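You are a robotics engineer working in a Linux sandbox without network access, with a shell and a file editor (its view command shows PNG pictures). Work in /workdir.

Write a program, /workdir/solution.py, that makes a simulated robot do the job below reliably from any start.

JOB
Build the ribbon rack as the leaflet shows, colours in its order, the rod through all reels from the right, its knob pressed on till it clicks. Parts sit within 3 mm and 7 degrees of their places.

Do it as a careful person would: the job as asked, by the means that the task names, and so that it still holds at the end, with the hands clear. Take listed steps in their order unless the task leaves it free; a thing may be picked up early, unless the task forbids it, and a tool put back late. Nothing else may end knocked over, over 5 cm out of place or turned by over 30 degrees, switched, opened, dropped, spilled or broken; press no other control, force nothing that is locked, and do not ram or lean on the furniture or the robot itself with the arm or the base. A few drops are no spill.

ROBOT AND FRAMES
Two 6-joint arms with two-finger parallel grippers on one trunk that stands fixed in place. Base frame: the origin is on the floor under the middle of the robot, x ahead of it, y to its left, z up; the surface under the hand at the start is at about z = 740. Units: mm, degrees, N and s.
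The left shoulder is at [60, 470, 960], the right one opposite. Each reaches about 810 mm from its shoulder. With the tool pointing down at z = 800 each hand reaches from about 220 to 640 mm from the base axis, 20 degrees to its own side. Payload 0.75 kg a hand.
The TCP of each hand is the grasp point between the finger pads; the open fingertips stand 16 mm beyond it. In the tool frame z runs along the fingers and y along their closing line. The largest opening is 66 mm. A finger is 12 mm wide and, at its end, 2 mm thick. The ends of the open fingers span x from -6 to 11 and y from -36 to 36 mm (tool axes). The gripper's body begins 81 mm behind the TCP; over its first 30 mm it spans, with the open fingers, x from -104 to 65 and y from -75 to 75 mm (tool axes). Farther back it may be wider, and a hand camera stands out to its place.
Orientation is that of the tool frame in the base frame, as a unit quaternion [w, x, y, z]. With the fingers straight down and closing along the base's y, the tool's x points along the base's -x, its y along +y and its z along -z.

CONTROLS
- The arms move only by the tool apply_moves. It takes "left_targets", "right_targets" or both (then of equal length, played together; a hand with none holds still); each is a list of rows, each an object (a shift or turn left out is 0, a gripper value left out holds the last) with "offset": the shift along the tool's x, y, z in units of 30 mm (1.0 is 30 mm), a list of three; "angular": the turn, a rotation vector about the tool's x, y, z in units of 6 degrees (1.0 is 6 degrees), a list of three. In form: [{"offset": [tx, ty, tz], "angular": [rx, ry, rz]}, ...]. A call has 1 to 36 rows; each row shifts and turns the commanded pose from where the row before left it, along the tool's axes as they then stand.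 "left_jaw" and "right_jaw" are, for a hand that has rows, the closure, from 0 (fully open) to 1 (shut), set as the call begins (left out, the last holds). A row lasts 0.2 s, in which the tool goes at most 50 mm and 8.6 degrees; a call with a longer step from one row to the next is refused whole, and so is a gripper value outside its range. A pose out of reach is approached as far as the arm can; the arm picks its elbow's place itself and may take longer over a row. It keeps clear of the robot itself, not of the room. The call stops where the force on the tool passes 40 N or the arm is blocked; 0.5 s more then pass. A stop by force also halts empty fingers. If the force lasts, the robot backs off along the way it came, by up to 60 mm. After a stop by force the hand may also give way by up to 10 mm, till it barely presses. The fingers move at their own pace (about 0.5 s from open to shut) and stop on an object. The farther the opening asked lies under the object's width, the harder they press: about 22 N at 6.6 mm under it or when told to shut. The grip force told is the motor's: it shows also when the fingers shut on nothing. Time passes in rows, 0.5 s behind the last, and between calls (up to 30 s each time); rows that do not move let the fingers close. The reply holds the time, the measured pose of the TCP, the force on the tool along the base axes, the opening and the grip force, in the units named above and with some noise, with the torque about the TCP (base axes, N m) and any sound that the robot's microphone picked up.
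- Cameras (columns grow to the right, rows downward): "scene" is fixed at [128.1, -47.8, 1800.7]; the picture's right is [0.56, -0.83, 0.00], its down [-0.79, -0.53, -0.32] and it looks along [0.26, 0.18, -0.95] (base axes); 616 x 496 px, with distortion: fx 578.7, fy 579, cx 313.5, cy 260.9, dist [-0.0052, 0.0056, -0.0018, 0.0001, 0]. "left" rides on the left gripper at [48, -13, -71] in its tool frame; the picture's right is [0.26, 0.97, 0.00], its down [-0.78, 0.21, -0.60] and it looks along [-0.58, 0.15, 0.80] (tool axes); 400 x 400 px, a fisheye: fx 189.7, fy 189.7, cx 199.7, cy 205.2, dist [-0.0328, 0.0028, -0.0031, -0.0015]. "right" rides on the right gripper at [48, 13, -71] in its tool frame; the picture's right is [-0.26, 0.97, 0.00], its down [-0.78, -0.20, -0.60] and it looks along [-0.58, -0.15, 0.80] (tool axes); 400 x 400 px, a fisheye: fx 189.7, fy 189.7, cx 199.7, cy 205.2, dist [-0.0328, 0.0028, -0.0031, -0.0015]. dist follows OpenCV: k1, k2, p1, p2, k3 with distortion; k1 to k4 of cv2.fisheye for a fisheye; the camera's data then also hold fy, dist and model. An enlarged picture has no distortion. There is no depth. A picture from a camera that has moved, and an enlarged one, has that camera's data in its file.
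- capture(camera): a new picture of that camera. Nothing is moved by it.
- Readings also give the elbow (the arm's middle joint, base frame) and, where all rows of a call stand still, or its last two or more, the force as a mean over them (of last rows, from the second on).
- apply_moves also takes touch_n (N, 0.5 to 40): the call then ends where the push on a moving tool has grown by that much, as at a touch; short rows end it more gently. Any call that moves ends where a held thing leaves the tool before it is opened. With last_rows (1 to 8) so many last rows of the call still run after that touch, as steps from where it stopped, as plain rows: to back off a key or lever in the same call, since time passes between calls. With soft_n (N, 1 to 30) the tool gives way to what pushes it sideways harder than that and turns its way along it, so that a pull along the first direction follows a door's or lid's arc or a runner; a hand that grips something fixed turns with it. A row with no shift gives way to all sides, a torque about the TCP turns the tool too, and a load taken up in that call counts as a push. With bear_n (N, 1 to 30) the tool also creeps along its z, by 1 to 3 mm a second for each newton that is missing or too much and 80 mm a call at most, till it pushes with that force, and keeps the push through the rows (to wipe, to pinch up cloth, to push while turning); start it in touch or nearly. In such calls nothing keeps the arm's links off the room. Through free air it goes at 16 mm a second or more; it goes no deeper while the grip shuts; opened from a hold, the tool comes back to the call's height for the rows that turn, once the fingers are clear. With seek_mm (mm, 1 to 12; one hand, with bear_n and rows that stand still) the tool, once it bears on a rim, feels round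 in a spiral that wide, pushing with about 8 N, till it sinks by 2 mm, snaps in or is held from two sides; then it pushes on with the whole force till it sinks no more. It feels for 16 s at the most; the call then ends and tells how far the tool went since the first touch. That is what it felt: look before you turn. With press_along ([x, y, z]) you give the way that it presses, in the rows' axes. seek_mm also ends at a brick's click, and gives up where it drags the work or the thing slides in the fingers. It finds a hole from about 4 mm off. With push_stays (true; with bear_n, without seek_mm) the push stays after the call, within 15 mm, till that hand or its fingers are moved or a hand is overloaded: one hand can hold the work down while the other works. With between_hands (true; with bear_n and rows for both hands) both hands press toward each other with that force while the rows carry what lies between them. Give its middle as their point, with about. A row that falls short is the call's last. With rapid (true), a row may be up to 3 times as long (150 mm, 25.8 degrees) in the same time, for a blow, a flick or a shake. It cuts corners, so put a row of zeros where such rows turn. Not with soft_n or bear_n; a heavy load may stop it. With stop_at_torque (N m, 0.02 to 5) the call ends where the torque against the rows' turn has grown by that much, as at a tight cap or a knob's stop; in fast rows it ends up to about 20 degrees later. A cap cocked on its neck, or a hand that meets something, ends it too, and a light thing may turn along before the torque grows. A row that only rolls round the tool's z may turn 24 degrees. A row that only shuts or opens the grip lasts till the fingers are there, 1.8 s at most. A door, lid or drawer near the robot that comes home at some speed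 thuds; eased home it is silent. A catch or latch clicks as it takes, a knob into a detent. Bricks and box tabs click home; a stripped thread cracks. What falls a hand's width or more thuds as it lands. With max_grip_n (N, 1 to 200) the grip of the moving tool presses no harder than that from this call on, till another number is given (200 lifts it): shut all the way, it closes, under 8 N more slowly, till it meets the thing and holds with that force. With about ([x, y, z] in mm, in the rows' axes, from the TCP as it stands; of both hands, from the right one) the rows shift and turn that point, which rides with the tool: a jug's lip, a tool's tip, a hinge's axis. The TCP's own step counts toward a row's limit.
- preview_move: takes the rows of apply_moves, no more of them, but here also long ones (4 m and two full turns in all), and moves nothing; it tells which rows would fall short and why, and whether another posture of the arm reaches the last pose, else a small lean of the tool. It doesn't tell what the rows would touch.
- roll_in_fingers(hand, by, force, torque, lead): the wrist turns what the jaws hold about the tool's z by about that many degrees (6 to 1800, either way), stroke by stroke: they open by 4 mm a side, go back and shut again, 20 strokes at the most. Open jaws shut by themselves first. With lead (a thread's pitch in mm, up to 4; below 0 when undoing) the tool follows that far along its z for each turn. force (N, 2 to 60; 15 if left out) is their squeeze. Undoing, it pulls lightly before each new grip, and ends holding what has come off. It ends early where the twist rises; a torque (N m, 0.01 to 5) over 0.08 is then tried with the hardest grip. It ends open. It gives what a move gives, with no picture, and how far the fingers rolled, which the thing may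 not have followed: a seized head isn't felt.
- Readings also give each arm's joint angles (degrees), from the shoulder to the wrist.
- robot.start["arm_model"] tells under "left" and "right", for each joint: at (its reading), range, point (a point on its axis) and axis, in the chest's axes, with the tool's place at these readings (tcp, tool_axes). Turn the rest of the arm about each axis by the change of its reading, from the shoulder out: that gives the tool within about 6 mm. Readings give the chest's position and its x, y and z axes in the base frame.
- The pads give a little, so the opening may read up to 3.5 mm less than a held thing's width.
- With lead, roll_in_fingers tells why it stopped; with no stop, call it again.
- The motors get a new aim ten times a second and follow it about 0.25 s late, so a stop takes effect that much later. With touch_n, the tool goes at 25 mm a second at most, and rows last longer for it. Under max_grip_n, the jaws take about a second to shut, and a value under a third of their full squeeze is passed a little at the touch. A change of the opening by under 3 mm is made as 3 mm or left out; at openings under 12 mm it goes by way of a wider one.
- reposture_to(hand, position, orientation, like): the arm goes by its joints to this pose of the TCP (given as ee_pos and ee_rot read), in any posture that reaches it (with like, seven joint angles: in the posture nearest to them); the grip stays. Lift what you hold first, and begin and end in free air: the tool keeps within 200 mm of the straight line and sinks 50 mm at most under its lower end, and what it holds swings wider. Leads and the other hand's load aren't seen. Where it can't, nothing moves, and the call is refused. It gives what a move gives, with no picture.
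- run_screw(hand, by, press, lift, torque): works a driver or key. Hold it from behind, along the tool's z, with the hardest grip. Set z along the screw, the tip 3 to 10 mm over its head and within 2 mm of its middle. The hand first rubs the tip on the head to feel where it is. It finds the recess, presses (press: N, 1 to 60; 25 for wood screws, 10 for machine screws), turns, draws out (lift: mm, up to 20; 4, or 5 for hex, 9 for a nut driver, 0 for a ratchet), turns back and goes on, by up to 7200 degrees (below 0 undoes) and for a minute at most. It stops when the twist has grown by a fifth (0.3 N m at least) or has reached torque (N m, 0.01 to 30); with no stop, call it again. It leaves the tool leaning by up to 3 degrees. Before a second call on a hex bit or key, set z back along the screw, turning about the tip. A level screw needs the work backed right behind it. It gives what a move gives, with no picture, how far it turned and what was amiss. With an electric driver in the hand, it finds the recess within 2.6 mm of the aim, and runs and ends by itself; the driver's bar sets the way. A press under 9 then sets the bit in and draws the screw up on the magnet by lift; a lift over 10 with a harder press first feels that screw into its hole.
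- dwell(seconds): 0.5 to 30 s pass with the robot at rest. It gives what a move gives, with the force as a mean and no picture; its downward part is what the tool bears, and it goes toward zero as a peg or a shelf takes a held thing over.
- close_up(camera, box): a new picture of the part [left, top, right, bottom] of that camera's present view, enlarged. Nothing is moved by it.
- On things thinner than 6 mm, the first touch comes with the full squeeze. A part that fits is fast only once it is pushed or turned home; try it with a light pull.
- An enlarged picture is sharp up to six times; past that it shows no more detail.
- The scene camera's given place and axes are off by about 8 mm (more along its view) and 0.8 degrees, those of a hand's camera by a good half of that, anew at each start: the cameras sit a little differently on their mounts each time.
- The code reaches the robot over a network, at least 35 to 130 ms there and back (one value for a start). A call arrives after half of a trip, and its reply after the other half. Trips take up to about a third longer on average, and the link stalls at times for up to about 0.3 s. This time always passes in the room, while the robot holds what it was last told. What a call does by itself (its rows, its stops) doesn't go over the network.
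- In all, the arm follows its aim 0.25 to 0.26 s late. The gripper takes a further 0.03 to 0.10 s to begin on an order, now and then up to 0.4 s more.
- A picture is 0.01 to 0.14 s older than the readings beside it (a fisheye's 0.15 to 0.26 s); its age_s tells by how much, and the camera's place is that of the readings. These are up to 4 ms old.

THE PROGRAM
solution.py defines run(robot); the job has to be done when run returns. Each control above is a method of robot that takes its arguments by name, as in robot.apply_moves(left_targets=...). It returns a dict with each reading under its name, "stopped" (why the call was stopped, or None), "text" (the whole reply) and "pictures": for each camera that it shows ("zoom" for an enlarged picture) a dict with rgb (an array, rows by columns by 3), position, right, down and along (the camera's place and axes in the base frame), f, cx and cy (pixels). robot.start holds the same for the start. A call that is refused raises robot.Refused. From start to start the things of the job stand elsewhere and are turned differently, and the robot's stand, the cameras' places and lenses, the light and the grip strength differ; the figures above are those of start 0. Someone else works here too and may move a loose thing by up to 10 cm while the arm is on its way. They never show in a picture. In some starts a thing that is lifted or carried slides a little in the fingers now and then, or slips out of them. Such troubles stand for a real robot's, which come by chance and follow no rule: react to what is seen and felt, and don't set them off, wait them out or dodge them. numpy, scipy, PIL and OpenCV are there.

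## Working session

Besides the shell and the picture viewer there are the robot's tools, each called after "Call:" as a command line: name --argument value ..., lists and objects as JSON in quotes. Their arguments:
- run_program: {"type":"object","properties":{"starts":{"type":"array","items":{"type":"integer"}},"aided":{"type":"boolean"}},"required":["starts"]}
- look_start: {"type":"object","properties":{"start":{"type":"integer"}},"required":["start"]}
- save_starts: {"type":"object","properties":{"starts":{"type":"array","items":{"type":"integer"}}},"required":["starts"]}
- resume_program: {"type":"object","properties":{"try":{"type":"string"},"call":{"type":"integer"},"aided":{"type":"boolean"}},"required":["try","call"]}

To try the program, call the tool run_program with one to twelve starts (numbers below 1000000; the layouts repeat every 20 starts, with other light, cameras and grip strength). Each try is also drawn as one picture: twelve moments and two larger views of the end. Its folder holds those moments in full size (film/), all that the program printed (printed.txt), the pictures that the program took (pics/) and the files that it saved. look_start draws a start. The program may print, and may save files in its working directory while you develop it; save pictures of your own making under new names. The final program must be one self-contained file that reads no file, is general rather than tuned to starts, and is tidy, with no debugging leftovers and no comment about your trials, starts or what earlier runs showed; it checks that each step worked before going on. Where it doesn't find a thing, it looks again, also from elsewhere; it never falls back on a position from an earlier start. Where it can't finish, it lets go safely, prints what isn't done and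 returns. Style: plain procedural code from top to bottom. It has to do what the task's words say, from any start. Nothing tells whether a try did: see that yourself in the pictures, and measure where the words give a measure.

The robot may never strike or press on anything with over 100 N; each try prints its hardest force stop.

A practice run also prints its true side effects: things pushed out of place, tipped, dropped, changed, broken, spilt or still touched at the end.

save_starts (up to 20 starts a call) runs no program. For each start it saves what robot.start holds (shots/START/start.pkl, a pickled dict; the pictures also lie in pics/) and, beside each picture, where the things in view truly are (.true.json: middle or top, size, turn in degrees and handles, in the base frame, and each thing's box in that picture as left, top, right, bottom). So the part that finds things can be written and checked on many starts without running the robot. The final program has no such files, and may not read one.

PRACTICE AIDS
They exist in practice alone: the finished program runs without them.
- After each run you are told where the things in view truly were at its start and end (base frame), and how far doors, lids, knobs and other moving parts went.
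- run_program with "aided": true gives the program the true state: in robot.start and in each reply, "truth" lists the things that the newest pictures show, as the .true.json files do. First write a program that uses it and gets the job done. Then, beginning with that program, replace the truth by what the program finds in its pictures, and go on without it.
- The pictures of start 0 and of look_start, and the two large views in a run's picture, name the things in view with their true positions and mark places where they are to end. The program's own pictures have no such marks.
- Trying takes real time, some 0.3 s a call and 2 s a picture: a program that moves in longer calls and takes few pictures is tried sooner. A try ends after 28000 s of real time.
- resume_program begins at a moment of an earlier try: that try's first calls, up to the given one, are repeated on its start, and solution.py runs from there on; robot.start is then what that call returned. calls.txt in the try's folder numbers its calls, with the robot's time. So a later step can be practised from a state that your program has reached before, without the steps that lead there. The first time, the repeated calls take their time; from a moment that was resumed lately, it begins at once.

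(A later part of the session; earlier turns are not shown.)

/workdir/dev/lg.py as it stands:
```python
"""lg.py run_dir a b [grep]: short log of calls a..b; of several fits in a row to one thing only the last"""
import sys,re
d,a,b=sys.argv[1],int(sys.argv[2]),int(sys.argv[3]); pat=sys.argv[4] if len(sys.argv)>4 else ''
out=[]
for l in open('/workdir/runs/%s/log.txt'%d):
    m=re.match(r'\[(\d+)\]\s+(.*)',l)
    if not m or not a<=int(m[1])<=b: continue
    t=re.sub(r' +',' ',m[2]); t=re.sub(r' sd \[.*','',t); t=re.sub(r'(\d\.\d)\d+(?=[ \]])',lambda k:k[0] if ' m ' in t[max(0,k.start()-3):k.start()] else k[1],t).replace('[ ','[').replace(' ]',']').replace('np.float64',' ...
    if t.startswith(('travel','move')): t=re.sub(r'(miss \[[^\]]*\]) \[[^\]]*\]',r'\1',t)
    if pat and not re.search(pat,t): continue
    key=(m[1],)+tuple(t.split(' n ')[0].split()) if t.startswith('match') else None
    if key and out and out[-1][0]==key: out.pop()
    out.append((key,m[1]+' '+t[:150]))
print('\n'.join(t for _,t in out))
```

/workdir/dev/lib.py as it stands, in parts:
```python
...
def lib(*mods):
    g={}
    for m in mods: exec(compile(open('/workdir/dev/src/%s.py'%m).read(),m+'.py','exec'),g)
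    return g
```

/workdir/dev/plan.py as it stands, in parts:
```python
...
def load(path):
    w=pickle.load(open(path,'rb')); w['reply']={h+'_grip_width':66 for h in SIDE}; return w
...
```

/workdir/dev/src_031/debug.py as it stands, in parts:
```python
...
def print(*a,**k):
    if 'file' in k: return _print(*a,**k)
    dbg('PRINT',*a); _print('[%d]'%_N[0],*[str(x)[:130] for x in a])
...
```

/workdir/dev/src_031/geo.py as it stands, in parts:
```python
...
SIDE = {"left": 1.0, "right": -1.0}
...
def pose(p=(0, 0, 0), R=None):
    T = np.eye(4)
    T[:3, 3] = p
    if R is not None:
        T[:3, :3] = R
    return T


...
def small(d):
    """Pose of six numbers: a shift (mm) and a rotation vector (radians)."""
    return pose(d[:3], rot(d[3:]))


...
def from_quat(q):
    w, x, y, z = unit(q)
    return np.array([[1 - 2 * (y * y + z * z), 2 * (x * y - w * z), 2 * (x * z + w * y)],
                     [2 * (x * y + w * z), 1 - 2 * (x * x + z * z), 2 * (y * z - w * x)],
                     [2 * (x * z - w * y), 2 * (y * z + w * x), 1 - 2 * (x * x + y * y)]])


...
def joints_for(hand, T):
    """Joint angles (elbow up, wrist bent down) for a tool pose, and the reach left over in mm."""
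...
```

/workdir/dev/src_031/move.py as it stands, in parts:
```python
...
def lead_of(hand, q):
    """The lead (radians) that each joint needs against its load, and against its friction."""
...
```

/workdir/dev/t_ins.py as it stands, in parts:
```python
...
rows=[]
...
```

```bash
cd /workdir/dev; cat src/belief.py src/fit.py
```

```text
# ---------------------------------------------------------------- what is known, and how well
# One Kalman filter holds the poses of the things, of the cameras on their mounts, and the errors of
# the joints' readings. Each entry has six numbers and hangs on a parent (None: the room).

def spread_of(mm, degrees):
    return np.diag(np.concatenate([np.ones(3) * mm, np.ones(3) * np.radians(degrees)]) ** 2)


def seen_from(T):
    """Turns six numbers of a small move in an outer frame into those in the frame T."""
    R, p = T[:3, :3], T[:3, 3]
    return np.block([[R.T, R.T @ np.cross(p, np.eye(3))], [np.zeros((3, 3)), R.T]])


def upright_spread(T, across, up, tip, spin, about=(0, 0, 0)):
    """Spread of a pose T, given across and along the room's vertical (mm and degrees)."""
    A = seen_from(pose(R=T[:3, :3]) @ pose(-np.asarray(about)))
    return A @ spread_of([across, across, up], [tip, tip, spin]) @ A.T


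def believe(w, name, value, spread, parent=None):
    if name not in w["rows"]:
        w["rows"][name] = np.arange(6) + len(w["cov"])
        w["cov"] = np.pad(w["cov"], (0, 6))
    rows = w["rows"][name]
    w["cov"][rows, :] = w["cov"][:, rows] = 0
    w["value"][name], w["parent"][name] = value, parent
    loosen(w, name, spread)


def loosen(w, name, spread):
    w["cov"][np.ix_(w["rows"][name], w["rows"][name])] += spread


def nudged(value, change):
    return value + change if value.ndim == 1 else value @ small(change)


def where(w, name):
    """The pose in the room of a thing, a camera or a hand's tool."""
    if name is None:
        return np.eye(4)
    if name in SIDE:
        return chain(name, w["joints"][name] + w["value"][name + " joints"])[0] @ w["value"][name]
    return where(w, w["parent"][name]) @ w["value"][name]


def between(w, a, b):
    return inv(where(w, a)) @ where(w, b)


def lineage(w, name):
    if name is None:
        return []
    return [name, name + " joints"] if name in SIDE else [name] + lineage(w, w["parent"][name])


def sensitivity(w, a, b):
    """How the pose of b, seen from a, changes with the filter's numbers."""
    back = between(w, b, a)
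    J = np.zeros((6, len(w["cov"])))
    for name in set(lineage(w, a)) ^ set(lineage(w, b)):
        value = w["value"][name]
        for row, step in zip(w["rows"][name], np.eye(6) * 1e-4):
            w["value"][name] = nudged(value, step)
            J[:, row] = six(back @ between(w, a, b)) / 1e-4
        w["value"][name] = value
    return J


def derive(w, name, J):
    """Makes an entry's error the combination J of the filter's errors."""
    rows = w["rows"][name]
    w["cov"][rows, :] = J @ w["cov"]
    w["cov"][:, rows] = w["cov"] @ J.T


def absorb(w, J, spread, fit):
    """Takes a fitted pose into the filter. Each pose's doubt keeps its place and axes as the pose changes."""
    gain = w["cov"] @ J.T @ np.linalg.inv(spread)
    change = gain @ fit["change"]
    w["cov"] -= gain @ (spread - np.linalg.inv(np.linalg.inv(spread) + fit["info"])) @ gain.T
    w["cov"] = (w["cov"] + w["cov"].T) / 2
    for name, rows in w["rows"].items():
        w["value"][name] = nudged(w["value"][name], change[rows])
        if w["value"][name].ndim == 2:
            derive(w, name, seen_from(small(change[rows])) @ np.eye(len(change))[rows])


def forget(w, name):
    """Leaves a thing, and all that stands on it, out of the known things."""
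    w["things"] = [other for other in w["things"] if name not in (other, w["parent"][other])]


def hang(w, name, parent, value, spread):
    believe(w, name, value, spread, parent)
    w["things"] = [other for other in w["things"] if other != name] + [name]


def leave_at(w, name, T, mm, degrees):
    """Notes that a hand has left a thing on the table at the pose T. It shares the hand's errors in the table's plane."""
    A = seen_from(pose(R=T[:3, :3]))
    derive(w, name, A @ np.diag([1, 1, 0, 0, 0, 1]) @ A.T @ sensitivity(w, None, name))
    w["value"][name], w["parent"][name] = T, None
    loosen(w, name, upright_spread(T, mm, 0.3, 0.1, degrees))


ARM_SLACK = spread_of(1.0, 0.3)
FIT_ERROR = spread_of(0.15, 0.1)


def take_reading(w, hand, T):
    """Notes a tool's pose as read. The arm's remaining error is forgotten as the arm moves on."""
    moved = six(inv(w["read"].get(hand, T)) @ T)
    w["read"][hand], w["joints"][hand] = T, joints_for(hand, T)[0]
    kept = np.exp(-np.linalg.norm(moved[:3]) / 200 - np.linalg.norm(moved[3:]) / 0.8)
    rows = w["rows"][hand]
    w["cov"][rows, :] *= kept
    w["cov"][:, rows] *= kept
    w["value"][hand] = small(kept * six(w["value"][hand]))
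    loosen(w, hand, (1 - kept ** 2) * ARM_SLACK)


def take_reply(w, reply):
    w["reply"] = reply
    w["clicked"] |= any(sound in reply["text"].partition("heard:")[2] for sound in ("snap", "click"))
    for hand in SIDE:
        take_reading(w, hand, pose(reply[hand + "_ee_pos"], from_quat(reply[hand + "_ee_rot"])))


def new_world(robot):
    start = robot.start
    w = {"robot": robot, "rows": {}, "value": {}, "parent": {}, "cov": np.zeros((0, 0)), "things": [],
         "read": {}, "joints": {}, "aim": {}, "mount": {}, "lens": start["pictures"], "calibrated": [], "colour": {},
         "lost": [], "clicked": False}
    believe(w, "scene camera", camera_pose(start["pictures"]["scene"]), spread_of([4, 4, 8], 0.5))
    for hand in SIDE:
        believe(w, hand, np.eye(4), ARM_SLACK)
        believe(w, hand + " joints", np.zeros(6), np.diag(np.radians([0.9, 0.9, 0.9, 3.5, 2.5, 5]) ** 2))
    take_reply(w, start)
    for hand in SIDE:
        w["mount"][hand] = inv(w["read"][hand]) @ camera_pose(start["pictures"][hand])
        believe(w, hand + " camera", w["mount"][hand], spread_of([3.5, 3.5, 5], 0.4), hand)
    return w


# ---------------------------------------------------------------- looking

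def opening(w, hand):
    return w["reply"][hand + "_grip_width"]


def corners_of(w, name):
    return apply(where(w, name), shape_of(name)["corners"])


def snap(w, camera, points, margin=0.06):
    """An enlarged picture that covers the points, as far as the camera sees them."""
    lens = w["lens"][camera]
    seen = apply(inv(where(w, camera + " camera")), points)
    slopes = np.clip(seen[:, :2] / np.maximum(seen[:, 2:], 10), -1.1, 1.1)
    height, width = lens["rgb"].shape[:2]
    half = (slopes.max(axis=0) - slopes.min(axis=0)) / 2 + margin
    half = max(half[0] / width, half[1] / height, 0.09 / lens["f"]) * np.array([width, height])
    middle = (slopes.max(axis=0) + slopes.min(axis=0)) / 2
    window = np.clip(middle + half * np.array([[-1, -1], [1, -1], [1, 1], [-1, 1]]), -1.15, 1.15)
    a, b, c, d = project(lens, np.column_stack([window, np.ones(4)]))
    left, top = np.clip([max(a[0], d[0]), max(a[1], b[1])], 0, [width - 30, height - 30])
    right, bottom = np.clip([min(b[0], c[0]), min(c[1], d[1])], [left + 24, top + 24], [width, height])
    reply = w["robot"].close_up(camera=camera, box=[int(left), int(top), int(right), int(bottom)])
    picture = reply["pictures"]["zoom"]
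    if camera in SIDE:
        w["mount"][camera] = w["mount"][camera] @ small(0.1 * six(inv(w["read"][camera] @ w["mount"][camera]) @ camera_pose(picture)))
        take_reading(w, camera, camera_pose(picture) @ inv(w["mount"][camera]))
    return prepare(picture)


def screens(w, camera, but):
    """All that may stand between a camera and a thing."""
    back = inv(where(w, camera + " camera"))
    found = [(shape_of(name), back @ where(w, name), 0.4) for name in w["things"] if name != but]
    return found + [(finger_shape(opening(w, hand)), back @ where(w, hand), 0.8) for hand in SIDE if hand != but]


def match(w, camera, view, name, shape=None, aside=np.inf):
    """Fits a thing, or a hand's fingers, to a picture just taken."""
    J = sensitivity(w, camera + " camera", name)
    spread = J @ w["cov"] @ J.T + FIT_ERROR
    shape = shape or (finger_shape(opening(w, name)) if name in SIDE else shape_of(name))
    fit = fit_shape(view, shape, between(w, camera + " camera", name), spread, screens(w, camera, name), aside)
    return fit and dict(fit, J=J, spread=spread)


def observe(w, camera, view, name, least=0.35, shape=None, aside=np.inf):
    """Updates the filter from what a picture just taken shows of a thing. Tells whether it was there."""
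    fit = match(w, camera, view, name, shape, aside)
    if fit is None or fit["match"] - 0.002 * fit["odd"] < least:
        return False
    absorb(w, fit["J"], fit["spread"], fit)
    return True


# ---------------------------------------------------------------- fitting shapes to pictures

def camera_pose(picture):
    U, _, V = np.linalg.svd(np.array([picture["right"], picture["down"], picture["along"]]).T)
    return pose(picture["position"], U @ V)


def project(lens, points):
    """Pixels of points given in the camera's frame."""
    points = np.asarray(points, float)
    if lens.get("model") == "fisheye":
        r = np.hypot(points[..., 0], points[..., 1]) + 1e-9
        t = np.arctan2(r, points[..., 2])
        k = lens["dist"]
        scale = t * (1 + k[0] * t ** 2 + k[1] * t ** 4 + k[2] * t ** 6 + k[3] * t ** 8) / r
    else:
        scale = 1 / np.maximum(points[..., 2], 1e-3)
    return points[..., :2] * (scale * lens["f"])[..., None] + [lens["cx"], lens["cy"]]


def prepare(picture):
    """A picture with the slopes of its brightness and of its two colour differences."""
    view = {k: picture[k] for k in ("rgb", "f", "cx", "cy", "model", "dist") if k in picture}
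    rgb = picture["rgb"].astype(np.float32)
    logs = np.log(cv2.GaussianBlur(rgb, (0, 0), 0.8) + 0.25 * np.median(rgb) + 4)
    red, green, blue = cv2.split(logs)
    layers = cv2.merge([(red + green + blue) / 3, 1.3 * (red - green), 0.9 * ((red + green) / 2 - blue)])
    view["dx"] = cv2.Sobel(layers, cv2.CV_32F, 1, 0, scale=1 / 8)
    view["dy"] = cv2.Sobel(layers, cv2.CV_32F, 0, 1, scale=1 / 8)
    view["light"], view["layers"] = layers[..., 0].copy(), layers
    view["grain"] = max(float(np.median(np.linalg.norm(view["dx"], axis=2))), 0.002)
    return view


def sample(image, pixels):
    pixels = pixels.astype(np.float32)
    return cv2.remap(image, pixels[..., 0], pixels[..., 1], cv2.INTER_LINEAR, borderMode=cv2.BORDER_REPLICATE)


def in_picture(view, pixels, margin=3):
    height, width = view["rgb"].shape[:2]
    return np.all((pixels > margin) & (pixels < np.array([width, height]) - 1 - margin), axis=-1)


def visible_edges(view, shape, T, others):
    """The edge points of a shape at T (camera frame) that show, given other (shape, pose, margin)s."""
    eye = inv(T)[:3, 3]
    points, tangents, sorts = outline(shape, eye)
    seen = apply(T, points)
    keep = (seen[:, 2] > 15) & in_picture(view, project(view, seen))
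    keep[keep] = ~hidden(points[keep], eye, shape["solids"])
    for other, place, margin in others:
        back = inv(place)
        keep[keep] = ~hidden(apply(back, seen[keep]), back[:3, 3], other["solids"], margin)
    return points[keep], tangents[keep], sorts[keep]


def linearise(view, T, points, tangents):
    """Pixels of edge points, the edges' normals there, and the pixels' change with the shape's six numbers."""
    seen = apply(T, points)
    pixels = project(view, seen)
    by_axis = np.stack([project(view, seen + 0.01 * T[:3, k]) - pixels for k in range(3)], axis=2) * 100
    along = np.einsum("nij,nj->ni", by_axis, tangents)
    normals = along[:, ::-1] * [1, -1] / (np.linalg.norm(along, axis=1, keepdims=True) + 1e-9)
    return pixels, normals, np.concatenate([by_axis, np.cross(points[:, None, :], by_axis)], axis=2)


def edge_candidates(view, pixels, normals, grooves, reach):
    """Offsets along each normal of the four strongest edges (or dark lines) nearby, and their strengths."""
    steps = np.arange(-reach - 1, reach + 1.01, 0.5)
    across = normals[:, ::-1] * [1, -1]
    at = pixels[:, None, :] + steps[None, :, None] * normals[:, None, :]
    lanes = [at + k * across[:, None, :] for k in (-1.5, 0, 1.5)]
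    dx, dy = (sum(sample(view[name], lane) for lane in lanes) / 3 for name in ("dx", "dy"))
    response = np.linalg.norm(dx * normals[:, None, :1] + dy * normals[:, None, 1:], axis=2)
    response -= np.linalg.norm(dx * across[:, None, :1] + dy * across[:, None, 1:], axis=2)
    if grooves.any():
        line, side = at[grooves], 2.0 * normals[grooves][:, None, :]
        left, middle, right = (sample(view["light"], line + k * side) for k in (-1, 0, 1))
        response[grooves] = ((left + right) / 2 - middle - 0.25 * np.abs(left - right)) / 2
    before, here, after = response[:, :-2], response[:, 1:-1], response[:, 2:]
    peaks = np.where((here > before) & (here >= after), here, 0)
    offsets = steps[1:-1] + 0.25 * (before - after) / np.minimum(before - 2 * here + after, -1e-9)
    best = np.argsort(-peaks, axis=1)[:, :4]
    excess = np.maximum(np.take_along_axis(peaks, best, 1) - 1.2 * view["grain"], 0)
    return np.clip(np.take_along_axis(offsets, best, 1), -reach - 2, reach + 2), excess / (excess + 0.02)


def edge_maps(view, blur, masks=(1,) * 8):
    """For eight directions, how near each pixel is to an edge with that normal."""
    maps = []
    for a, mask in zip(np.arange(8) * np.pi / 8, masks):
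        c, s = np.float32(np.cos(a)), np.float32(np.sin(a))
        response = np.linalg.norm(view["dx"] * c + view["dy"] * s, axis=2)
        response -= np.linalg.norm(view["dy"] * c - view["dx"] * s, axis=2) + 1.5 * view["grain"]
        response = np.maximum(response, 0) * mask
        response = cv2.dilate(response / (response + np.float32(0.025)), np.ones((blur, blur), np.uint8))
        maps.append(cv2.GaussianBlur(response, (0, 0), blur / 2))
    return np.array(maps)


def direction_bins(normals):
    return np.round(np.arctan2(normals[:, 1], normals[:, 0]) * 8 / np.pi).astype(int) % 8


def search_pose(view, pixels, normals, change, spread):
    """The few changes of pose within the spread (a covariance) that lay most edge points on edges."""
    rng = np.random.default_rng(0)
    root, some = np.linalg.cholesky(spread), rng.permutation(len(pixels))[:250]
    pixels, bins, change = pixels[some], direction_bins(normals[some]), change[some] @ root
    power, ways = np.linalg.eigh(np.einsum("nij,nik->jk", change, change) / len(change))
    sizes = np.sqrt(np.maximum(power, 1e-9))
    if sizes.max() < 1.5:
        return [np.zeros(6)]
    last = np.array(view["light"].shape[::-1]) - 1
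    count = int(np.clip(6 * np.maximum(1, 0.3 * sizes).prod(), 3000, 20000))
    tries = 1.25 * rng.standard_normal((count, 6)) * np.minimum(1, sizes / 4) @ ways.T
    for blur in (7, 5, 3, 3):
        if blur not in view:
            view[blur] = edge_maps(view, blur)
        score = 0
        for pixel, by_try, direction in zip(pixels, change, bins):
            column, row = np.clip(np.rint(pixel + tries @ by_try.T), 0, last).astype(int).T
            score += view[blur][direction][row, column] / len(pixels)
        ranked, kept = tries[np.argsort(0.002 * np.sum(tries ** 2, axis=1) - score)[:400]], []
        while len(ranked) and len(kept) < 12:
            kept.append(ranked[0])
            ranked = ranked[np.linalg.norm((ranked - ranked[0]) @ ways * sizes, axis=1) > 1.5 * blur]
        jitter = rng.standard_normal((len(kept), 120, 6)) * np.minimum(0.6, 0.45 * blur / sizes) @ ways.T
        tries = np.vstack([kept, (np.array(kept)[:, None, :] + jitter).reshape(-1, 6)])
    return [root @ k for k in kept[:3]]


def refine_pose(view, shape, T0, spread, others, change):
    """Pulls a shape onto the edges in a picture. The pose is T0 @ small(change), in the camera's frame.
    A seventh number lets round sides look a little thicker or thinner than they are."""
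    stiffness = block_diag(np.linalg.inv(spread), 2.0)
    for reach, widths in ((6, (3.0, 2.2, 1.6, 1.2)), (3, (1.2, 0.9, 0.7, 0.6, 0.6))):
        T = T0 @ small(change)
        points, tangents, sorts = visible_edges(view, shape, T, others)
        if len(points) < 12:
            return None
        pixels, normals, by_pose = linearise(view, T, points, tangents)
        offsets, strengths = edge_candidates(view, pixels, normals, sorts == GROOVE, reach)
        rows, step = np.column_stack([np.einsum("ni,nij->nj", normals, by_pose), sorts == ROUND]), np.zeros(7)
        for width in widths:
            misses = offsets - (rows @ step)[:, None]
            shares = strengths * np.exp(-0.5 * (misses / width) ** 2)
            total = shares.sum(axis=1)
            weights = total / (total + 0.15) / max(1, len(rows) / 150)
            targets = (shares * offsets).sum(axis=1) / (total + 1e-12)
            info = rows.T @ (rows * weights[:, None])
            step = np.linalg.solve(info + stiffness, rows.T @ (weights * targets) - stiffness[:, :6] @ change)
        change = six(small(change) @ small(step[:6]))
    support = (strengths * np.exp(-0.5 * (offsets - (rows @ step)[:, None]) ** 2)).max(axis=1)
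    info -= np.outer(info[6], info[6]) / (info + stiffness)[6, 6]
    return {"pose": T0 @ small(change), "change": change, "info": info[:6, :6], "count": len(rows),
            "match": float(support.mean()), "odd": float(change @ stiffness[:6, :6] @ change + 2 * step[6] ** 2)}


def fit_shape(view, shape, T0, spread, others=(), aside=np.inf):
    """Best pose of a shape near T0 (camera frame) in a picture, or None.
    It is sought no farther than about aside (mm) across the line of sight."""
    points, tangents, _ = visible_edges(view, shape, T0, others)
    if len(points) < 12:
        return None
    ray, narrow = unit(inv(T0)[:3, 3]), np.linalg.inv(spread)
    narrow[:3, :3] += (np.eye(3) - np.outer(ray, ray)) / aside ** 2
    starts = search_pose(view, *linearise(view, T0, points, tangents), np.linalg.inv(narrow))
    fits = [refine_pose(view, shape, T0, spread, others, start) for start in starts]
    return max((f for f in fits if f), key=lambda f: f["match"] - 0.002 * f["odd"], default=None)
```

```bash
cd /workdir/dev; sed -n 1,22p src/debug.py; sed -n 136,190p src/debug.py; cat lib.py; python3 - <<'E'
import pickle
c=pickle.load(open('../runs/031_start138/calls.pkl','rb'))
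print(type(c),len(c)); print(c[455] if not isinstance(c,dict) else list(c)[:5])
E
```

```text
# ======== DEV ONLY
import pickle, time as _time
from PIL import Image as _Image
np.set_printoptions(precision=2,suppress=True,linewidth=200)
_LOG=open('log.txt','w'); _N=[0]; _CALLS=[]; _SHOT={}; _QUIET=[0]
def dbg(*a):
    print('[%d]'%_N[0],*a,file=_LOG,flush=True)
class _Wrap:
    def __init__(s,r): s._r=r; s.start=r.start; s.Refused=r.Refused
    def __getattr__(s,n):
        def f(**k):
            try: r=getattr(s._r,n)(**k)
            except s.Refused as e:
                dbg('REFUSED',n,e); _CALLS.append((n,k,str(e))); raise
            _N[0]+=1
            _CALLS.append((n,k,{a:({c:{x:y for x,y in p.items() if x!='rgb'} for c,p in b.items()} if a=='pictures' else b) for a,b in r.items()}))
            if r.get('stopped'): dbg('STOPPED',r['stopped'])
            extra=[] if 'truth' in r and not 'heard' in r['text'] else [l[:200] for l in r['text'].split('\n') if 'click' in l or not l.startswith(('time','left','right','chest','stopped')) and 'of its own' not in l and l!='taken']
            if extra: dbg('TEXT',extra)
            return r
_RNG=[None]; _DROPS={}; _INTRAVEL=[0]; _ROBOT=[None]
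_travel2=travel
def travel(w,hand,goal,*a,**k):
    _INTRAVEL[0]=1
    try: return _travel2(w,hand,goal,*a,**k)
    finally: _INTRAVEL[0]=0
_follow=follow
def follow(w,hand,poses,width=None):
    n=held(w,hand)
    if _INTRAVEL[0] and n in SEAT and _DROPS.get(n,0)<_CFG.get('most',1) and _RNG[0].random()<_CFG.get(kind_of(n),0):
        _DROPS[n]=_DROPS.get(n,0)+1; k=int(_RNG[0].integers(1,min(len(poses),_CFG.get('rows',14))+1))
        dbg('INJECT',n,'row',k,'of',len(poses)); _print('[%d] INJECT'%_N[0],n)
        _follow(w,hand,poses[:k]); _follow(w,hand,poses[k-1:k+2],min(66,opening(w,hand)+20)); _set_jaw(w,hand,0); anchor(w,hand)
        raise Trouble('injected drop')
    return _follow(w,hand,poses,width)
def _truth(kind=None):
    r=_ROBOT[0]
    return r.capture(camera='scene').get('truth') if 'truth' in r.start else None
_NAMES={'end':'rack end','divider':'rack divider','rod':'reel rod','knob':'rod knob','bar':'guide bar','base':'ribbon rack base'}
def _true_of(w,name,tr):
    key=_NAMES.get(kind_of(name)) or (RIBBONS[int(name[-1])]+' satin reel' if name in REELS else name)
    c=middle_of(w,name); ts=sorted((t for t in tr if key in t['name']),key=lambda t:np.linalg.norm(t['centre']-c))
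    return (np.round(c-ts[0]['centre'],1),ts[0]['centre'],ts[0]['yaw'],ts[0]['tilt']) if ts else None
_find2=find
def find(w,name):
    again=name in w['value'] and name in SEAT
    try: return _find2(w,name)
    finally:
        if again and 'truth' in _ROBOT[0].start: dbg('  TRUE',name,_true_of(w,name,_ROBOT[0]._r_capture()))
def _judge(tr):
    b=[t for t in tr if t['name']=='ribbon rack base'][0]; B=inv(shift(*b['centre'][:2],TABLE)@turn(EZ,b['yaw']))
    P={n:[apply(B,t['centre']) for t in tr if k in t['name']] for n in SEAT for k in [_NAMES.get(kind_of(n)) or RIBBONS[int(n[-1])]+' satin']}
    out={}
    for n in SEAT:
        goal=apply(SEAT[n],body_of(n)['centre']); out[n]=min((p-goal for p in P[n]),key=np.linalg.norm,default=np.full(3,99.))
    worst=max(out,key=lambda n:np.linalg.norm(out[n]))
    dbg('JUDGE',{n:v.round(1).tolist() for n,v in out.items()})
    _print('worst',worst,out[worst].round(1),'x:',' '.join('%.1f'%out[n][0] for n in SEAT))
_run=run
def run(robot):
    r=_Wrap(robot); _ROBOT[0]=r; r._r_capture=lambda: r.capture(camera='scene')['truth']
    dbg('CWD',_os.getcwd(),robot.start['left_ee_pos'])
    def _same(k):
        ts=_json.load(open('/workdir/shots/%d/pics/000_scene.true.json'%k))['things']
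        return sum(t['name']==u['name'] and np.linalg.norm(np.subtract(t['centre'],u['centre']))<2 for t in ts for u in robot.start['truth'])>2
    if 'truth' not in robot.start or (_CFG.get('only') and not any(_same(k) for k in _CFG['only'])): _CFG.clear()
    _RNG[0]=np.random.default_rng([int(abs(x)*10) for x in robot.start['left_ee_pos']]+[int(robot.start['pictures']['scene']['rgb'].sum()),_CFG.get('seed',0)])
    try:
        _run(r)
        if 'truth' in robot.start: _judge(r._r_capture())
    except Exception:
        import traceback; dbg(traceback.format_exc()); _print('CRASH',traceback.format_exc()[-300:])
    finally:
        import resource; u=resource.getrusage(resource.RUSAGE_SELF)
        dbg('END'); _print('calls',_N[0],'cpu %.0f rss %.0f'%(u.ru_utime+u.ru_stime,u.ru_maxrss/1024)); pickle.dump(dict(start=robot.start,calls=_CALLS),open('calls.pkl','wb'))
import pickle,sys,numpy as np
np.set_printoptions(precision=2,suppress=True,linewidth=200)
def lib(*mods):
    g={}
    for m in mods: exec(compile(open('/workdir/dev/src/%s.py'%m).read(),m+'.py','exec'),g)
    return g
<class 'dict'> 2
['start', 'calls']
```

```bash
cd /workdir/dev; cat > t_lead.py <<'E'
from lib import *
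import glob
g=lib(*'geo shape parts fit belief room move'.split()); globals().update(g)
def data(d):
    c=pickle.load(open(d+'/calls.pkl','rb')); aim={}; q0={}; out=[]
    for i,(n,k,r) in enumerate(c['calls']):
        if isinstance(r,str): continue
        if n=='reposture_to': aim[k['hand']]=pose(k['position'],from_quat(k['orientation']))
        if n not in('apply_moves','reposture_to'): continue
        for h in SIDE:
            q=joints_for(h,pose(r[h+'_ee_pos'],from_quat(r[h+'_ee_rot'])))[0]
            if n=='apply_moves' and h+'_targets' in k and h in aim:
                qs=[joints_for(h,aim[h])[0]]
                for row in k[h+'_targets']:
                    aim[h]=aim[h]@small(np.r_[np.array(row['offset'])*30,np.radians(np.array(row.get('angular',[0,0,0]))*6)])
                    qs.append(joints_for(h,aim[h])[0])
                qs=np.array(qs); dq=np.diff(qs,axis=0); way=np.zeros(6)
                for j in range(6):
                    s=0
                    for x in dq[::-1,j]:
                        if abs(x)>1e-5 and s*x<0: break
                        s+=x
                    way[j]=np.sign(s)*(abs(s)>np.radians(1.2))
                sag,fr=lead_of(h,q)
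                if not r['stopped'] and len(qs)>3: out.append((i,h,way,np.degrees(qs[-1]-q),np.degrees(sag),np.degrees(fr),r[h+'_grip_width']))
            if r['stopped']: aim.pop(h,None) if n=='apply_moves' else None
    return out
for d in sys.argv[1:]:
    D=[x for x in data(d) if x[1]=='left']; s=d.split('/')[-1]
    for j in range(5):
        A=np.array([(x[4][j],x[2][j]*x[5][j],x[3][j]) for x in D if x[2][j]!=0])
        res=A[:,2]-A[:,0]-A[:,1]; ok=np.abs(res)<0.5
        co=np.linalg.lstsq(A[ok,:2],A[ok,2],rcond=None)[0]; r2=A[ok,2]-A[ok,:2]@co
        s+=' | %.2f %.2f  %.3f>%.3f'%(*co,np.median(np.abs(res[ok])),np.median(np.abs(r2)))
    print(s)
E
python3 t_lead.py ../runs/031_start13[2-8] ../runs/028_start52 ../runs/030_start110 ../runs/027_start49
```

```text
031_start132 | 0.00 1.20  0.081>0.079 | 1.02 1.14  0.130>0.115 | 1.16 0.98  0.152>0.163 | 1.50 0.63  0.168>0.154 | 0.85 0.90  0.135>0.141
031_start133 | 0.00 1.48  0.120>0.130 | 1.07 1.14  0.146>0.133 | 1.05 1.06  0.152>0.147 | 1.02 1.19  0.138>0.129 | 0.28 0.98  0.152>0.147
031_start134 | 0.00 0.31  0.064>0.070 | 1.02 1.05  0.114>0.106 | 1.08 1.02  0.189>0.183 | 1.27 0.84  0.116>0.110 | 1.16 1.52  0.207>0.173
031_start135 | 0.00 1.13  0.095>0.092 | 1.01 1.07  0.119>0.104 | 1.11 0.96  0.149>0.162 | 1.47 0.92  0.146>0.145 | 1.12 1.27  0.187>0.167
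031_start136 | 0.00 0.92  0.095>0.100 | 1.08 1.13  0.186>0.161 | 0.95 0.91  0.208>0.201 | 1.14 0.89  0.173>0.170 | 1.21 1.08  0.168>0.177
031_start137 | 0.00 1.18  0.087>0.094 | 1.06 1.19  0.111>0.089 | 1.03 1.04  0.151>0.156 | 1.33 0.81  0.148>0.126 | 1.56 1.18  0.150>0.145
031_start138 | 0.00 1.67  0.080>0.073 | 1.00 1.15  0.172>0.157 | 0.93 0.87  0.235>0.194 | 1.13 1.01  0.152>0.152 | 1.28 1.05  0.167>0.169
028_start52 | 0.00 1.31  0.076>0.070 | 1.03 1.20  0.132>0.113 | 1.10 1.02  0.161>0.148 | 0.90 0.90  0.131>0.138 | 0.92 0.67  0.149>0.170
030_start110 | 0.00 1.26  0.090>0.080 | 1.02 1.11  0.160>0.154 | 1.12 0.95  0.183>0.151 | 0.90 1.01  0.102>0.111 | -0.02 1.29  0.157>0.161
027_start49 | 0.00 0.45  0.099>0.104 | 1.00 1.09  0.131>0.114 | 1.13 1.03  0.171>0.163 | 1.03 1.17  0.161>0.149 | 0.59 1.02  0.164>0.160
```

```bash
cd /workdir/dev; sed -i 's/re.search(r.\\\[(.\*?)\\\].,L\[i+2\]).group(1)); ok/re.search(r"\\[(.*?)\\]",L[i+2][6:]).group(1)); ok/' t_ins.py; cat >> t_ins.py <<'E'
for i,r in enumerate(rows):
    if not r[5]: print(r[0][:3],r[0][9:],r[1],r[2],r[3],r[6],'next ok' if rows[i+1][5] else '')
E
python3 t_ins.py | tail -42; grep -n "SLOT\|slot" src/parts.py | head
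```

```text
    ('031_start135', '[265]', 'div', -4.3, 6.4, False, [0.38, -18.69, 3.12, -15.08, 0.91, 0.02])
    ('031_start138', '[459]', 'div', -1.05, 1.6, False, [-0.04, -10.56, 1.27, -9.08, 0.84, 0.26])
Counter({'031_start138': 17, '028_start52': 5, '027_start49': 3, '030_start110': 3, '028_start47': 2, '031_start135': 2, '027_start40': 1, '028_start55': 1, '029_start55': 1, '029_start64': 1, '030_start102': 1, '030_start106': 1, '031_start140': 1})
027 40 [173] div -15.86 [4.32, 1.99, 16.03, -2.73, 1.03, 0.1] next ok
027 49 [120] end -4.87 [0.26, -4.78, 4.12, -7.05, -0.3, -0.21] 
027 49 [128] end -5.11 [0.33, -4.82, 4.48, -6.94, -0.46, -0.14] 
027 49 [136] end -6.37 [0.1, -4.58, 5.0, -6.1, -0.36, 0.04] next ok
028 47 [216] div -16.06 [4.49, 1.78, 14.33, -2.6, 1.25, 0.46] 
028 47 [223] div -7.1 [0.07, -1.03, 5.61, -0.91, 2.04, -0.01] next ok
028 52 [64] end -2.47 [0.68, -8.76, 4.0, -2.18, 0.59, 0.87] 
028 52 [72] end -11.07 [0.76, 9.07, 7.16, 4.34, 4.2, -0.96] next ok
028 52 [106] end -2.18 [0.72, -5.72, 3.51, -2.37, 0.41, 0.8] 
028 52 [113] end -7.96 [0.68, 7.21, 6.83, 4.1, 4.88, -0.94] 
028 52 [122] end -6.05 [0.36, -6.76, 5.54, -6.5, 0.06, -0.07] next ok
028 55 [107] div -6.91 [1.78, -6.6, 7.1, -10.64, -0.75, -0.95] next ok
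029 55 [117] end -6.83 [-0.2, -3.48, 4.7, -6.74, 0.32, -0.18] next ok
029 64 [250] div -15.94 [2.13, 0.85, 15.05, -1.36, 2.8, -0.1] next ok
030 102 [83] end -16.57 [3.75, 3.46, 16.04, -0.15, 2.03, 0.1] next ok
030 106 [193] div -12.94 [0.94, -2.32, 12.83, 1.51, 7.52, -0.11] next ok
030 110 [125] div -16.67 [4.52, 3.59, 16.25, -2.47, 0.52, -0.06] next ok
030 110 [157] div -6.87 [1.12, -5.31, 5.22, -7.49, -0.44, 0.35] 
030 110 [164] div -5.16 [1.03, -5.86, 4.73, -7.3, -0.67, 0.55] next ok
031 135 [254] div -6.9 [0.53, 4.6, 6.23, 4.04, 1.84, -0.58] 
031 135 [265] div -4.3 [0.38, -18.69, 3.12, -15.08, 0.91, 0.02] next ok
031 138 [392] div -18.96 [5.21, 4.64, 18.67, 0.35, 0.37, -0.53] 
031 138 [401] div -16.03 [1.63, -2.83, 13.86, -3.08, 2.38, -0.42] 
031 138 [412] div -7.36 [-0.06, -2.9, 5.9, -0.65, 0.07, -0.07] 
031 138 [418] div -7.16 [0.27, 3.23, 3.19, 2.86, 1.18, -0.37] 
031 138 [428] div -8.85 [0.22, 1.42, 4.88, -0.85, 0.91, -0.2] next ok
031 138 [459] div -1.05 [-0.04, -10.56, 1.27, -9.08, 0.84, 0.26] 
031 138 [471] div -8.74 [0.52, 3.01, 5.04, 4.3, 2.09, -1.31] 
031 138 [477] div -9.75 [1.1, -1.3, 9.9, -0.09, 1.56, -0.84] 
031 138 [485] div -20.31 [3.61, 4.71, 19.08, -0.48, 0.28, -0.78] 
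031 138 [497] div -15.43 [2.37, 1.33, 14.1, -0.96, 2.26, -1.71] 
031 138 [506] div -18.88 [2.34, 2.76, 17.26, -0.35, 1.72, -1.65] 
031 138 [518] div -10.52 [0.3, 2.88, 4.44, 4.42, 0.87, -0.29] 
031 138 [526] div -16.91 [2.78, 1.53, 15.42, -1.24, 1.9, -2.33] 
031 138 [539] div -18.3 [2.33, 2.79, 17.3, -1.62, 1.6, -1.46] 
031 138 [552] div -9.33 [0.28, 1.75, 4.95, 1.74, 0.81, -0.1] 
031 138 [558] div -8.39 [-0.08, -4.29, 6.81, -3.56, -0.03, 0.12] 
031 138 [568] div -7.97 [0.41, 3.08, 4.02, 2.35, 1.06, -0.56] next ok
031 140 [219] div -15.58 [1.52, 3.35, 15.88, 2.68, 4.64, -0.1] next ok
10:SLOT_FLOOR = 8.0
22:ROD_Z = SLOT_FLOOR + HOLE_Z
23:SEAT = {"end 0": shift(END_X[0], 0, SLOT_FLOOR), "end 1": shift(END_X[1], 0, SLOT_FLOOR),
24:        **{"divider %d" % k: shift(x, ROD_Y, SLOT_FLOOR) for k, x in enumerate(DIVIDER_X)},
27:        "bar": shift(0, NOTCH_Y, SLOT_FLOOR + NOTCH_Z + 6)}
32:    slots = sorted([(x, 4.87, -46.8, 46.8) for x in END_X] + [(x, 2.3, -20.9, 40.9) for x in DIVIDER_X])
33:    add_solid(shape, box_corners((-99.6, 99.6), (-57.6, 57.6), (0, SLOT_FLOOR)))
36:    walls = [-100] + [x + k * half for x, half, _, _ in slots for k in (-1, 1)] + [100]
39:    for x, half, front, back in slots:
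```

```bash
cd /workdir/dev; python3 lg.py 031_start133 30 70 | cut -c1-210 | grep -v "match" | head -50; echo; python3 lg.py 031_start136 44 60 | cut -c1-210 | grep -v match | head -30
```

```text
30 STEP laying the base
30 SITE (([370., 90.]), (-85.0)) now [387.5 116.0] 1.3400304406302104
31 travel left at [398.3 105.3 881.6] miss [0.7 1.0 -1.6] room 92 w 66.1 3.6s
34 travel left at [322.5 138.9 860.1] miss [0.3 0.7 0.2] room 39 w 66.1 2.3s
36 travel left at [375.6 185.2 858.2] miss [0.0 -1.4 2.1] room 55 w 66.1 4.1s
38 travel left at [415. 108.3 878.] miss [-0.5 -2.1 -0.4] room 18 w 66.1 2.9s
39 SITE (([370., 90.]), (-85.0)) now [385.8 114.4] 1.3184241128336425
39 SHIFT knob left to [600. 320. 749.5] up [-1. 0. 0.] tool z [-0.1 -0.2 -0.9] 3.1s
39 GRASP left knob ease 23.0 z [-0.2 -0. -0.9] y [-0. 1. 0.]
40 travel left at [246.1 105.3 806.1] miss [-0.7 1.1 -1.8] room 110 w 44.1 6.1s
42 move left at [246.2 105.9 760.1] miss [-0.8 0.3 -0.7] F [1.0, -0.7, 0.1] w 44.1
43 settle left True 0 from [0.9 0.1 0.6] [-0.0 0.3 0.2] to [0.9 0.1 0.6] [-0.0 0.3 0.2]
44 jaw left 0 22.8 29.3
45 move left at [246.2 106.8 788.1] miss [-0.4 -0.6 1.2] F [0.2, -1.1, -1.6] w 22.8
45 PRINT Trouble while laying the base: the left hand has no free way
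45 REGROUP False
47 move left at [246.6 107.4 838.2] miss [0.2 -1.2 0.4] F [-0.1, 0.4, -1.8] w 22.8
48 SITE (([370., 90.]), (-85.0)) now [385.8 114.1] 1.3321836805291254
48 SHIFT knob left to [600. 320. 749.5] up [-1. 0. 0.] tool z [-0.1 -0.2 -0.9] 1.4s
49 travel left at [605.3 327.7 786.7] miss [-2.2 -2.1 -2.3] room 23 w 22.8 9.1s
51 move left at [603.3 328. 766.2] miss [-0.0 -2.6 0.1] F [0.3, 0.8, 1.4] w 22.8
51 settle left True 0 from [-0.0 -2.6 0.1] [0.1 -0.1 -0.0] to [-0.0 -2.6 0.1] [0.1 -0.1 -0.0]
52 move left at [604. 327.8 759.5] miss [-0.8 -2.3 -1.6] F [-1.8, 0.2, 5.2] w 22.8
53 jaw left 44 43.8 0.1
54 move left at [604.3 327.7 805.4] miss [-0.5 0.1 -0.9] F [1.5, -0.4, -2.2] w 43.8
55 SITE (([370., 90.]), (-85.0)) now [385.8 114.1] 1.3391466360244848
55 GRASP left base ease 23.0 z [0.1 0. -0.9] y [-0.0 1. -0.]
56 travel left at [385.4 124.3 819.8] miss [0.5 -0.0 -0.2] room 104 w 57.7 4.6s
58 move left at [386.5 124.4 775.7] miss [-0.4 -0.1 -1.0] F [-1.3, 0.2, 4.9] w 57.4
59 settle left True 0 from [0.3 -0.6 0.7] [0.2 -0.1 0.3] to [0.3 -0.6 0.7] [0.2 -0.1 0.3]
60 jaw left 0 41.6 29.0
62 move left at [378.3 95.4 775.8] miss [1.5 -5.3 -0.2] F [-10.0, 12.8, 11.3] w 41.6
63 STOPPED stopped in row 1 (left hand): the force on the tool passed its limit at 40 N (the readings are from after the stop); the commanded pose is now
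64 PRINT Trouble while laying the base: stopped in row 1 (left hand): the force on the tool passed its limit at 40 N (the readings are from after the sto
64 REGROUP False
66 move left at [378.4 93.4 824.3] miss [1.3 -0.1 1.2] F [0.1, 0.8, -1.9] w 62.6
67 SITE (([368.09, 95.5]), (-84.28853699745058)) now [368.0 95.5] -84.28853699745058
67 STEP laying the base
67 SITE (([368.09, 95.5]), (-84.28853699745058)) now [368.0 95.5] -84.28853699745058
67 STEP setting in the end 1
68 GRASP left end 1 ease 23.0 z [0.3 0.0 -0.9] y [-0.1 0.9 0.]
69 travel left at [431.5 287.6 867.1] miss [-0.4 -0.1 1.0] room 63 w 24.5 2.7s

50 settle right True 6 from [-1.1 -0.6 1.2] [0.0 -0.0 0.1] to [-0.0 -0.2 0.9] [0.1 -0.1 -0.0]
51 jaw right 0 41.8 33.0
53 move right at [374. -11.3 777.3] miss [-13.3 11.2 -1.7] F [-4.6, -13.5, 10.2] w 41.8
54 STOPPED stopped in row 1 (right hand): the force on the tool passed its limit at 40 N (the readings are from after the stop); the commanded pose is no
55 PRINT Trouble while laying the base: stopped in row 1 (right hand): the force on the tool passed its limit at 40 N (the readings are from after the st
55 REGROUP False
58 move right at [373.3 -7.9 827.8] miss [-0.4 -0.2 0.1] F [0.5, 0.1, -1.4] w 60.4
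58 SITE (([350., 0.]), (-95.0)) now [363.3 -11.1] -96.3254202744351
59 travel right at [213.5 -529.1 1061.] miss [1.4 -0.9 -1.] room 76 w 66.0 4.3s
60 travel left at [347.2 10.5 878.3] miss [1.7 3.1 -0.7] room 90 w 66.0 3.6s
```

```bash
cd /workdir/dev; for d in ../runs/029_start* ../runs/030_start* ../runs/031_start*; do python3 lg.py $(basename $d) 0 130 'GRASP|jaw|move|STOPPED' | awk '/GRASP/{g=($4=="base")} g&&/jaw.* 0 /{n=2;next} g&&n>0{printf "%s  ||  ", substr($0,index($0,"miss")?index($0,"miss"):1,62); n--; if(n==0)print ""}'; done | head -50
```

```text
miss [-3.5 -5.2 -0.6] F [3.6, -2.4, 1.5] w 41.9  ||  60 jaw left 58 57.9 0.0  ||  
miss [-3.2 -4.5 -1.0] F [1.8, 1.3, 3.7] w 42.2  ||  48 jaw left 58 58.1 0.1  ||  
miss [-1.8 -5.4 -0.3] F [1.6, 1.4, 1.2] w 41.9  ||  56 jaw left 58 57.8 0.2  ||  
miss [-6.5 -8.7 -0.1] F [-5.9, 9.9, 6.9] w 41.8  ||  56 jaw left 58 57.8 0.1  ||  
miss [-7.8 -9.1 -0.4] F [3.9, -0.2, -3.2] w 41.8  ||  114 jaw left 58 57.8 0.1  ||  
miss [-5.2 -6.1 -2.] F [-1.9, 4.8, 6.4] w 41.8  ||  48 jaw left 58 57.8 0.0  ||  
miss [0.6 2.8 -0.7] F [-7.9, -12.7, 7.9] w 41.9  ||  49 jaw right 58 57.9 0.0  ||  
miss [-6.0 6.4 -0.3] F [-6.0, -9.8, 5.0] w 41.9  ||  49 jaw right 58 57.8 0.1  ||  
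miss [-1.0 0.5 0.0] F [4.3, -2.9, 0.4] w 41.9  ||  77 jaw left 58 57.8 0.1  ||  
47 STOPPED stopped in row 16 (right hand): the held thing left  ||  miss [0.2 -0.3 0.7] F [0.9, 0.6, -0.8] w 9.9  ||  
66 STOPPED stopped in row 23 (right hand): the held thing left  ||  miss [0.3 0.6 1.2] F [0.9, 1.9, -1.7] w 10.0  ||  
miss [1.4 5.2 0.5] F [-6.9, -9.2, 9.6] w 41.8  ||  85 jaw right 58 57.8 0.2  ||  
miss [2.8 -3.5 0.2] F [-8.8, 10.5, 7.4] w 41.8  ||  62 jaw left 58 57.8 0.0  ||  
miss [-12.0 10.2 -1.5] F [-1.4, -9.0, 8.3] w 41.8  ||  47 jaw right 58 57.8 0.4  ||  
miss [-5.7 6.6 0.0] F [-4.5, -8.8, 5.6] w 41.8  ||  48 jaw right 58 57.8 0.0  ||  
miss [3.8 -0.7 -1.1] F [-3.2, 2.0, 12.1] w 41.9  ||  59 jaw left 58 57.6 0.0  ||  
miss [1.0 4.5 -0.2] F [-6.2, -11.0, 8.9] w 41.9  ||  66 jaw right 58 57.9 0.1  ||  
miss [-0.9 -4.7 -1.6] F [-6.8, 10.9, 8.9] w 41.9  ||  49 jaw left 58 58.0 1.1  ||  
miss [-0.4 -4.3 -1.1] F [-5.8, 7.0, 5.2] w 41.9  ||  49 jaw left 58 57.9 0.1  ||  
miss [-20.2 18.9 -0.3] F [-3.2, -10.3, 7.1] w 41.8  ||  79 jaw right 58 58.3 1.2  ||  
miss [1.1 -1.4 -0.0] F [-7.3, 7.4, 4.5] w 41.8  ||  90 jaw left 58 57.8 0.1  ||  
miss [-4.2 6.2 -1.0] F [-8.6, -13.4, 7.0] w 41.7  ||  56 jaw right 58 57.7 0.0  ||  
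miss [-3.1 4.8 -0.1] F [-6.6, -9.1, 3.4] w 41.7  ||  74 jaw right 58 57.7 0.1  ||  
miss [1.7 4.0 -1.0] F [-7.9, -12.4, 7.8] w 41.8  ||  94 jaw right 58 57.8 0.0  ||  
miss [-1.0 5.0 -0.3] F [-0.3, -2.2, -0.4] w 41.8  ||  80 jaw right 58 57.8 0.1  ||  
miss [0.3 -2. -0.6] F [1.2, -1.1, 0.7] w 41.8  ||  48 jaw left 58 57.8 0.0  ||  
miss [0.9 4.4 -0.7] F [-6.4, -9.6, 7.1] w 41.9  ||  53 jaw right 58 57.9 0.1  ||  
miss [-3.7 6.6 -0.9] F [-4.4, -7.7, 6.4] w 41.7  ||  48 jaw right 58 57.7 0.2  ||  
miss [1.7 5.2 0.3] F [-7.9, -11.6, 7.6] w 41.8  ||  61 jaw right 58 57.8 0.1  ||  
miss [-7.2 -8.2 -0.4] F [-7.9, 10.0, 5.7] w 42.0  ||  49 jaw left 58 57.7 0.0  ||  
miss [1.5 -5.3 -0.2] F [-10.0, 12.8, 11.3] w 41.6  ||  63 STOPPED stopped in row 1 (left hand): the force on the tool  ||  
miss [1.8 3.9 0.7] F [-7.3, -12.0, 4.7] w 41.9  ||  85 jaw right 58 57.8 0.0  ||  
miss [-0.1 -3.4 0.0] F [-9.5, 11.6, 5.3] w 41.9  ||  66 jaw left 58 57.7 0.1  ||  
miss [-13.3 11.2 -1.7] F [-4.6, -13.5, 10.2] w 41.8  ||  54 STOPPED stopped in row 1 (right hand): the force on the too  ||  
miss [-4.6 -7.2 -0.4] F [-7.5, 10.7, 7.1] w 41.7  ||  51 jaw left 58 57.7 0.1  ||  
miss [-1.5 -4.0 -0.1] F [4.5, -1.5, -2.7] w 41.8  ||  51 jaw left 58 57.8 0.1  ||  
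miss [-6.6 8.2 -0.3] F [-4.1, -8.3, 6.3] w 41.9  ||  48 jaw right 58 58.0 0.2  ||  
miss [0.0 -2.6 -0.2] F [1.7, -1.1, 3.2] w 41.6  ||  63 jaw left 58 57.7 0.1  ||  
miss [-1.4 -4.5 -2.7] F [-5.8, 10.3, 5.6] w 41.9  ||  49 jaw left 58 58.0 0.0  ||  
miss [-0.1 -4.4 -0.7] F [-8.1, 11.2, 5.4] w 41.8  ||  56 jaw left 58 57.8 0.1  ||  
miss [5.1 1.8 -1.2] F [-8.8, -11.7, 5.5] w 42.0  ||  49 jaw right 58 58.0 0.0  ||  
```

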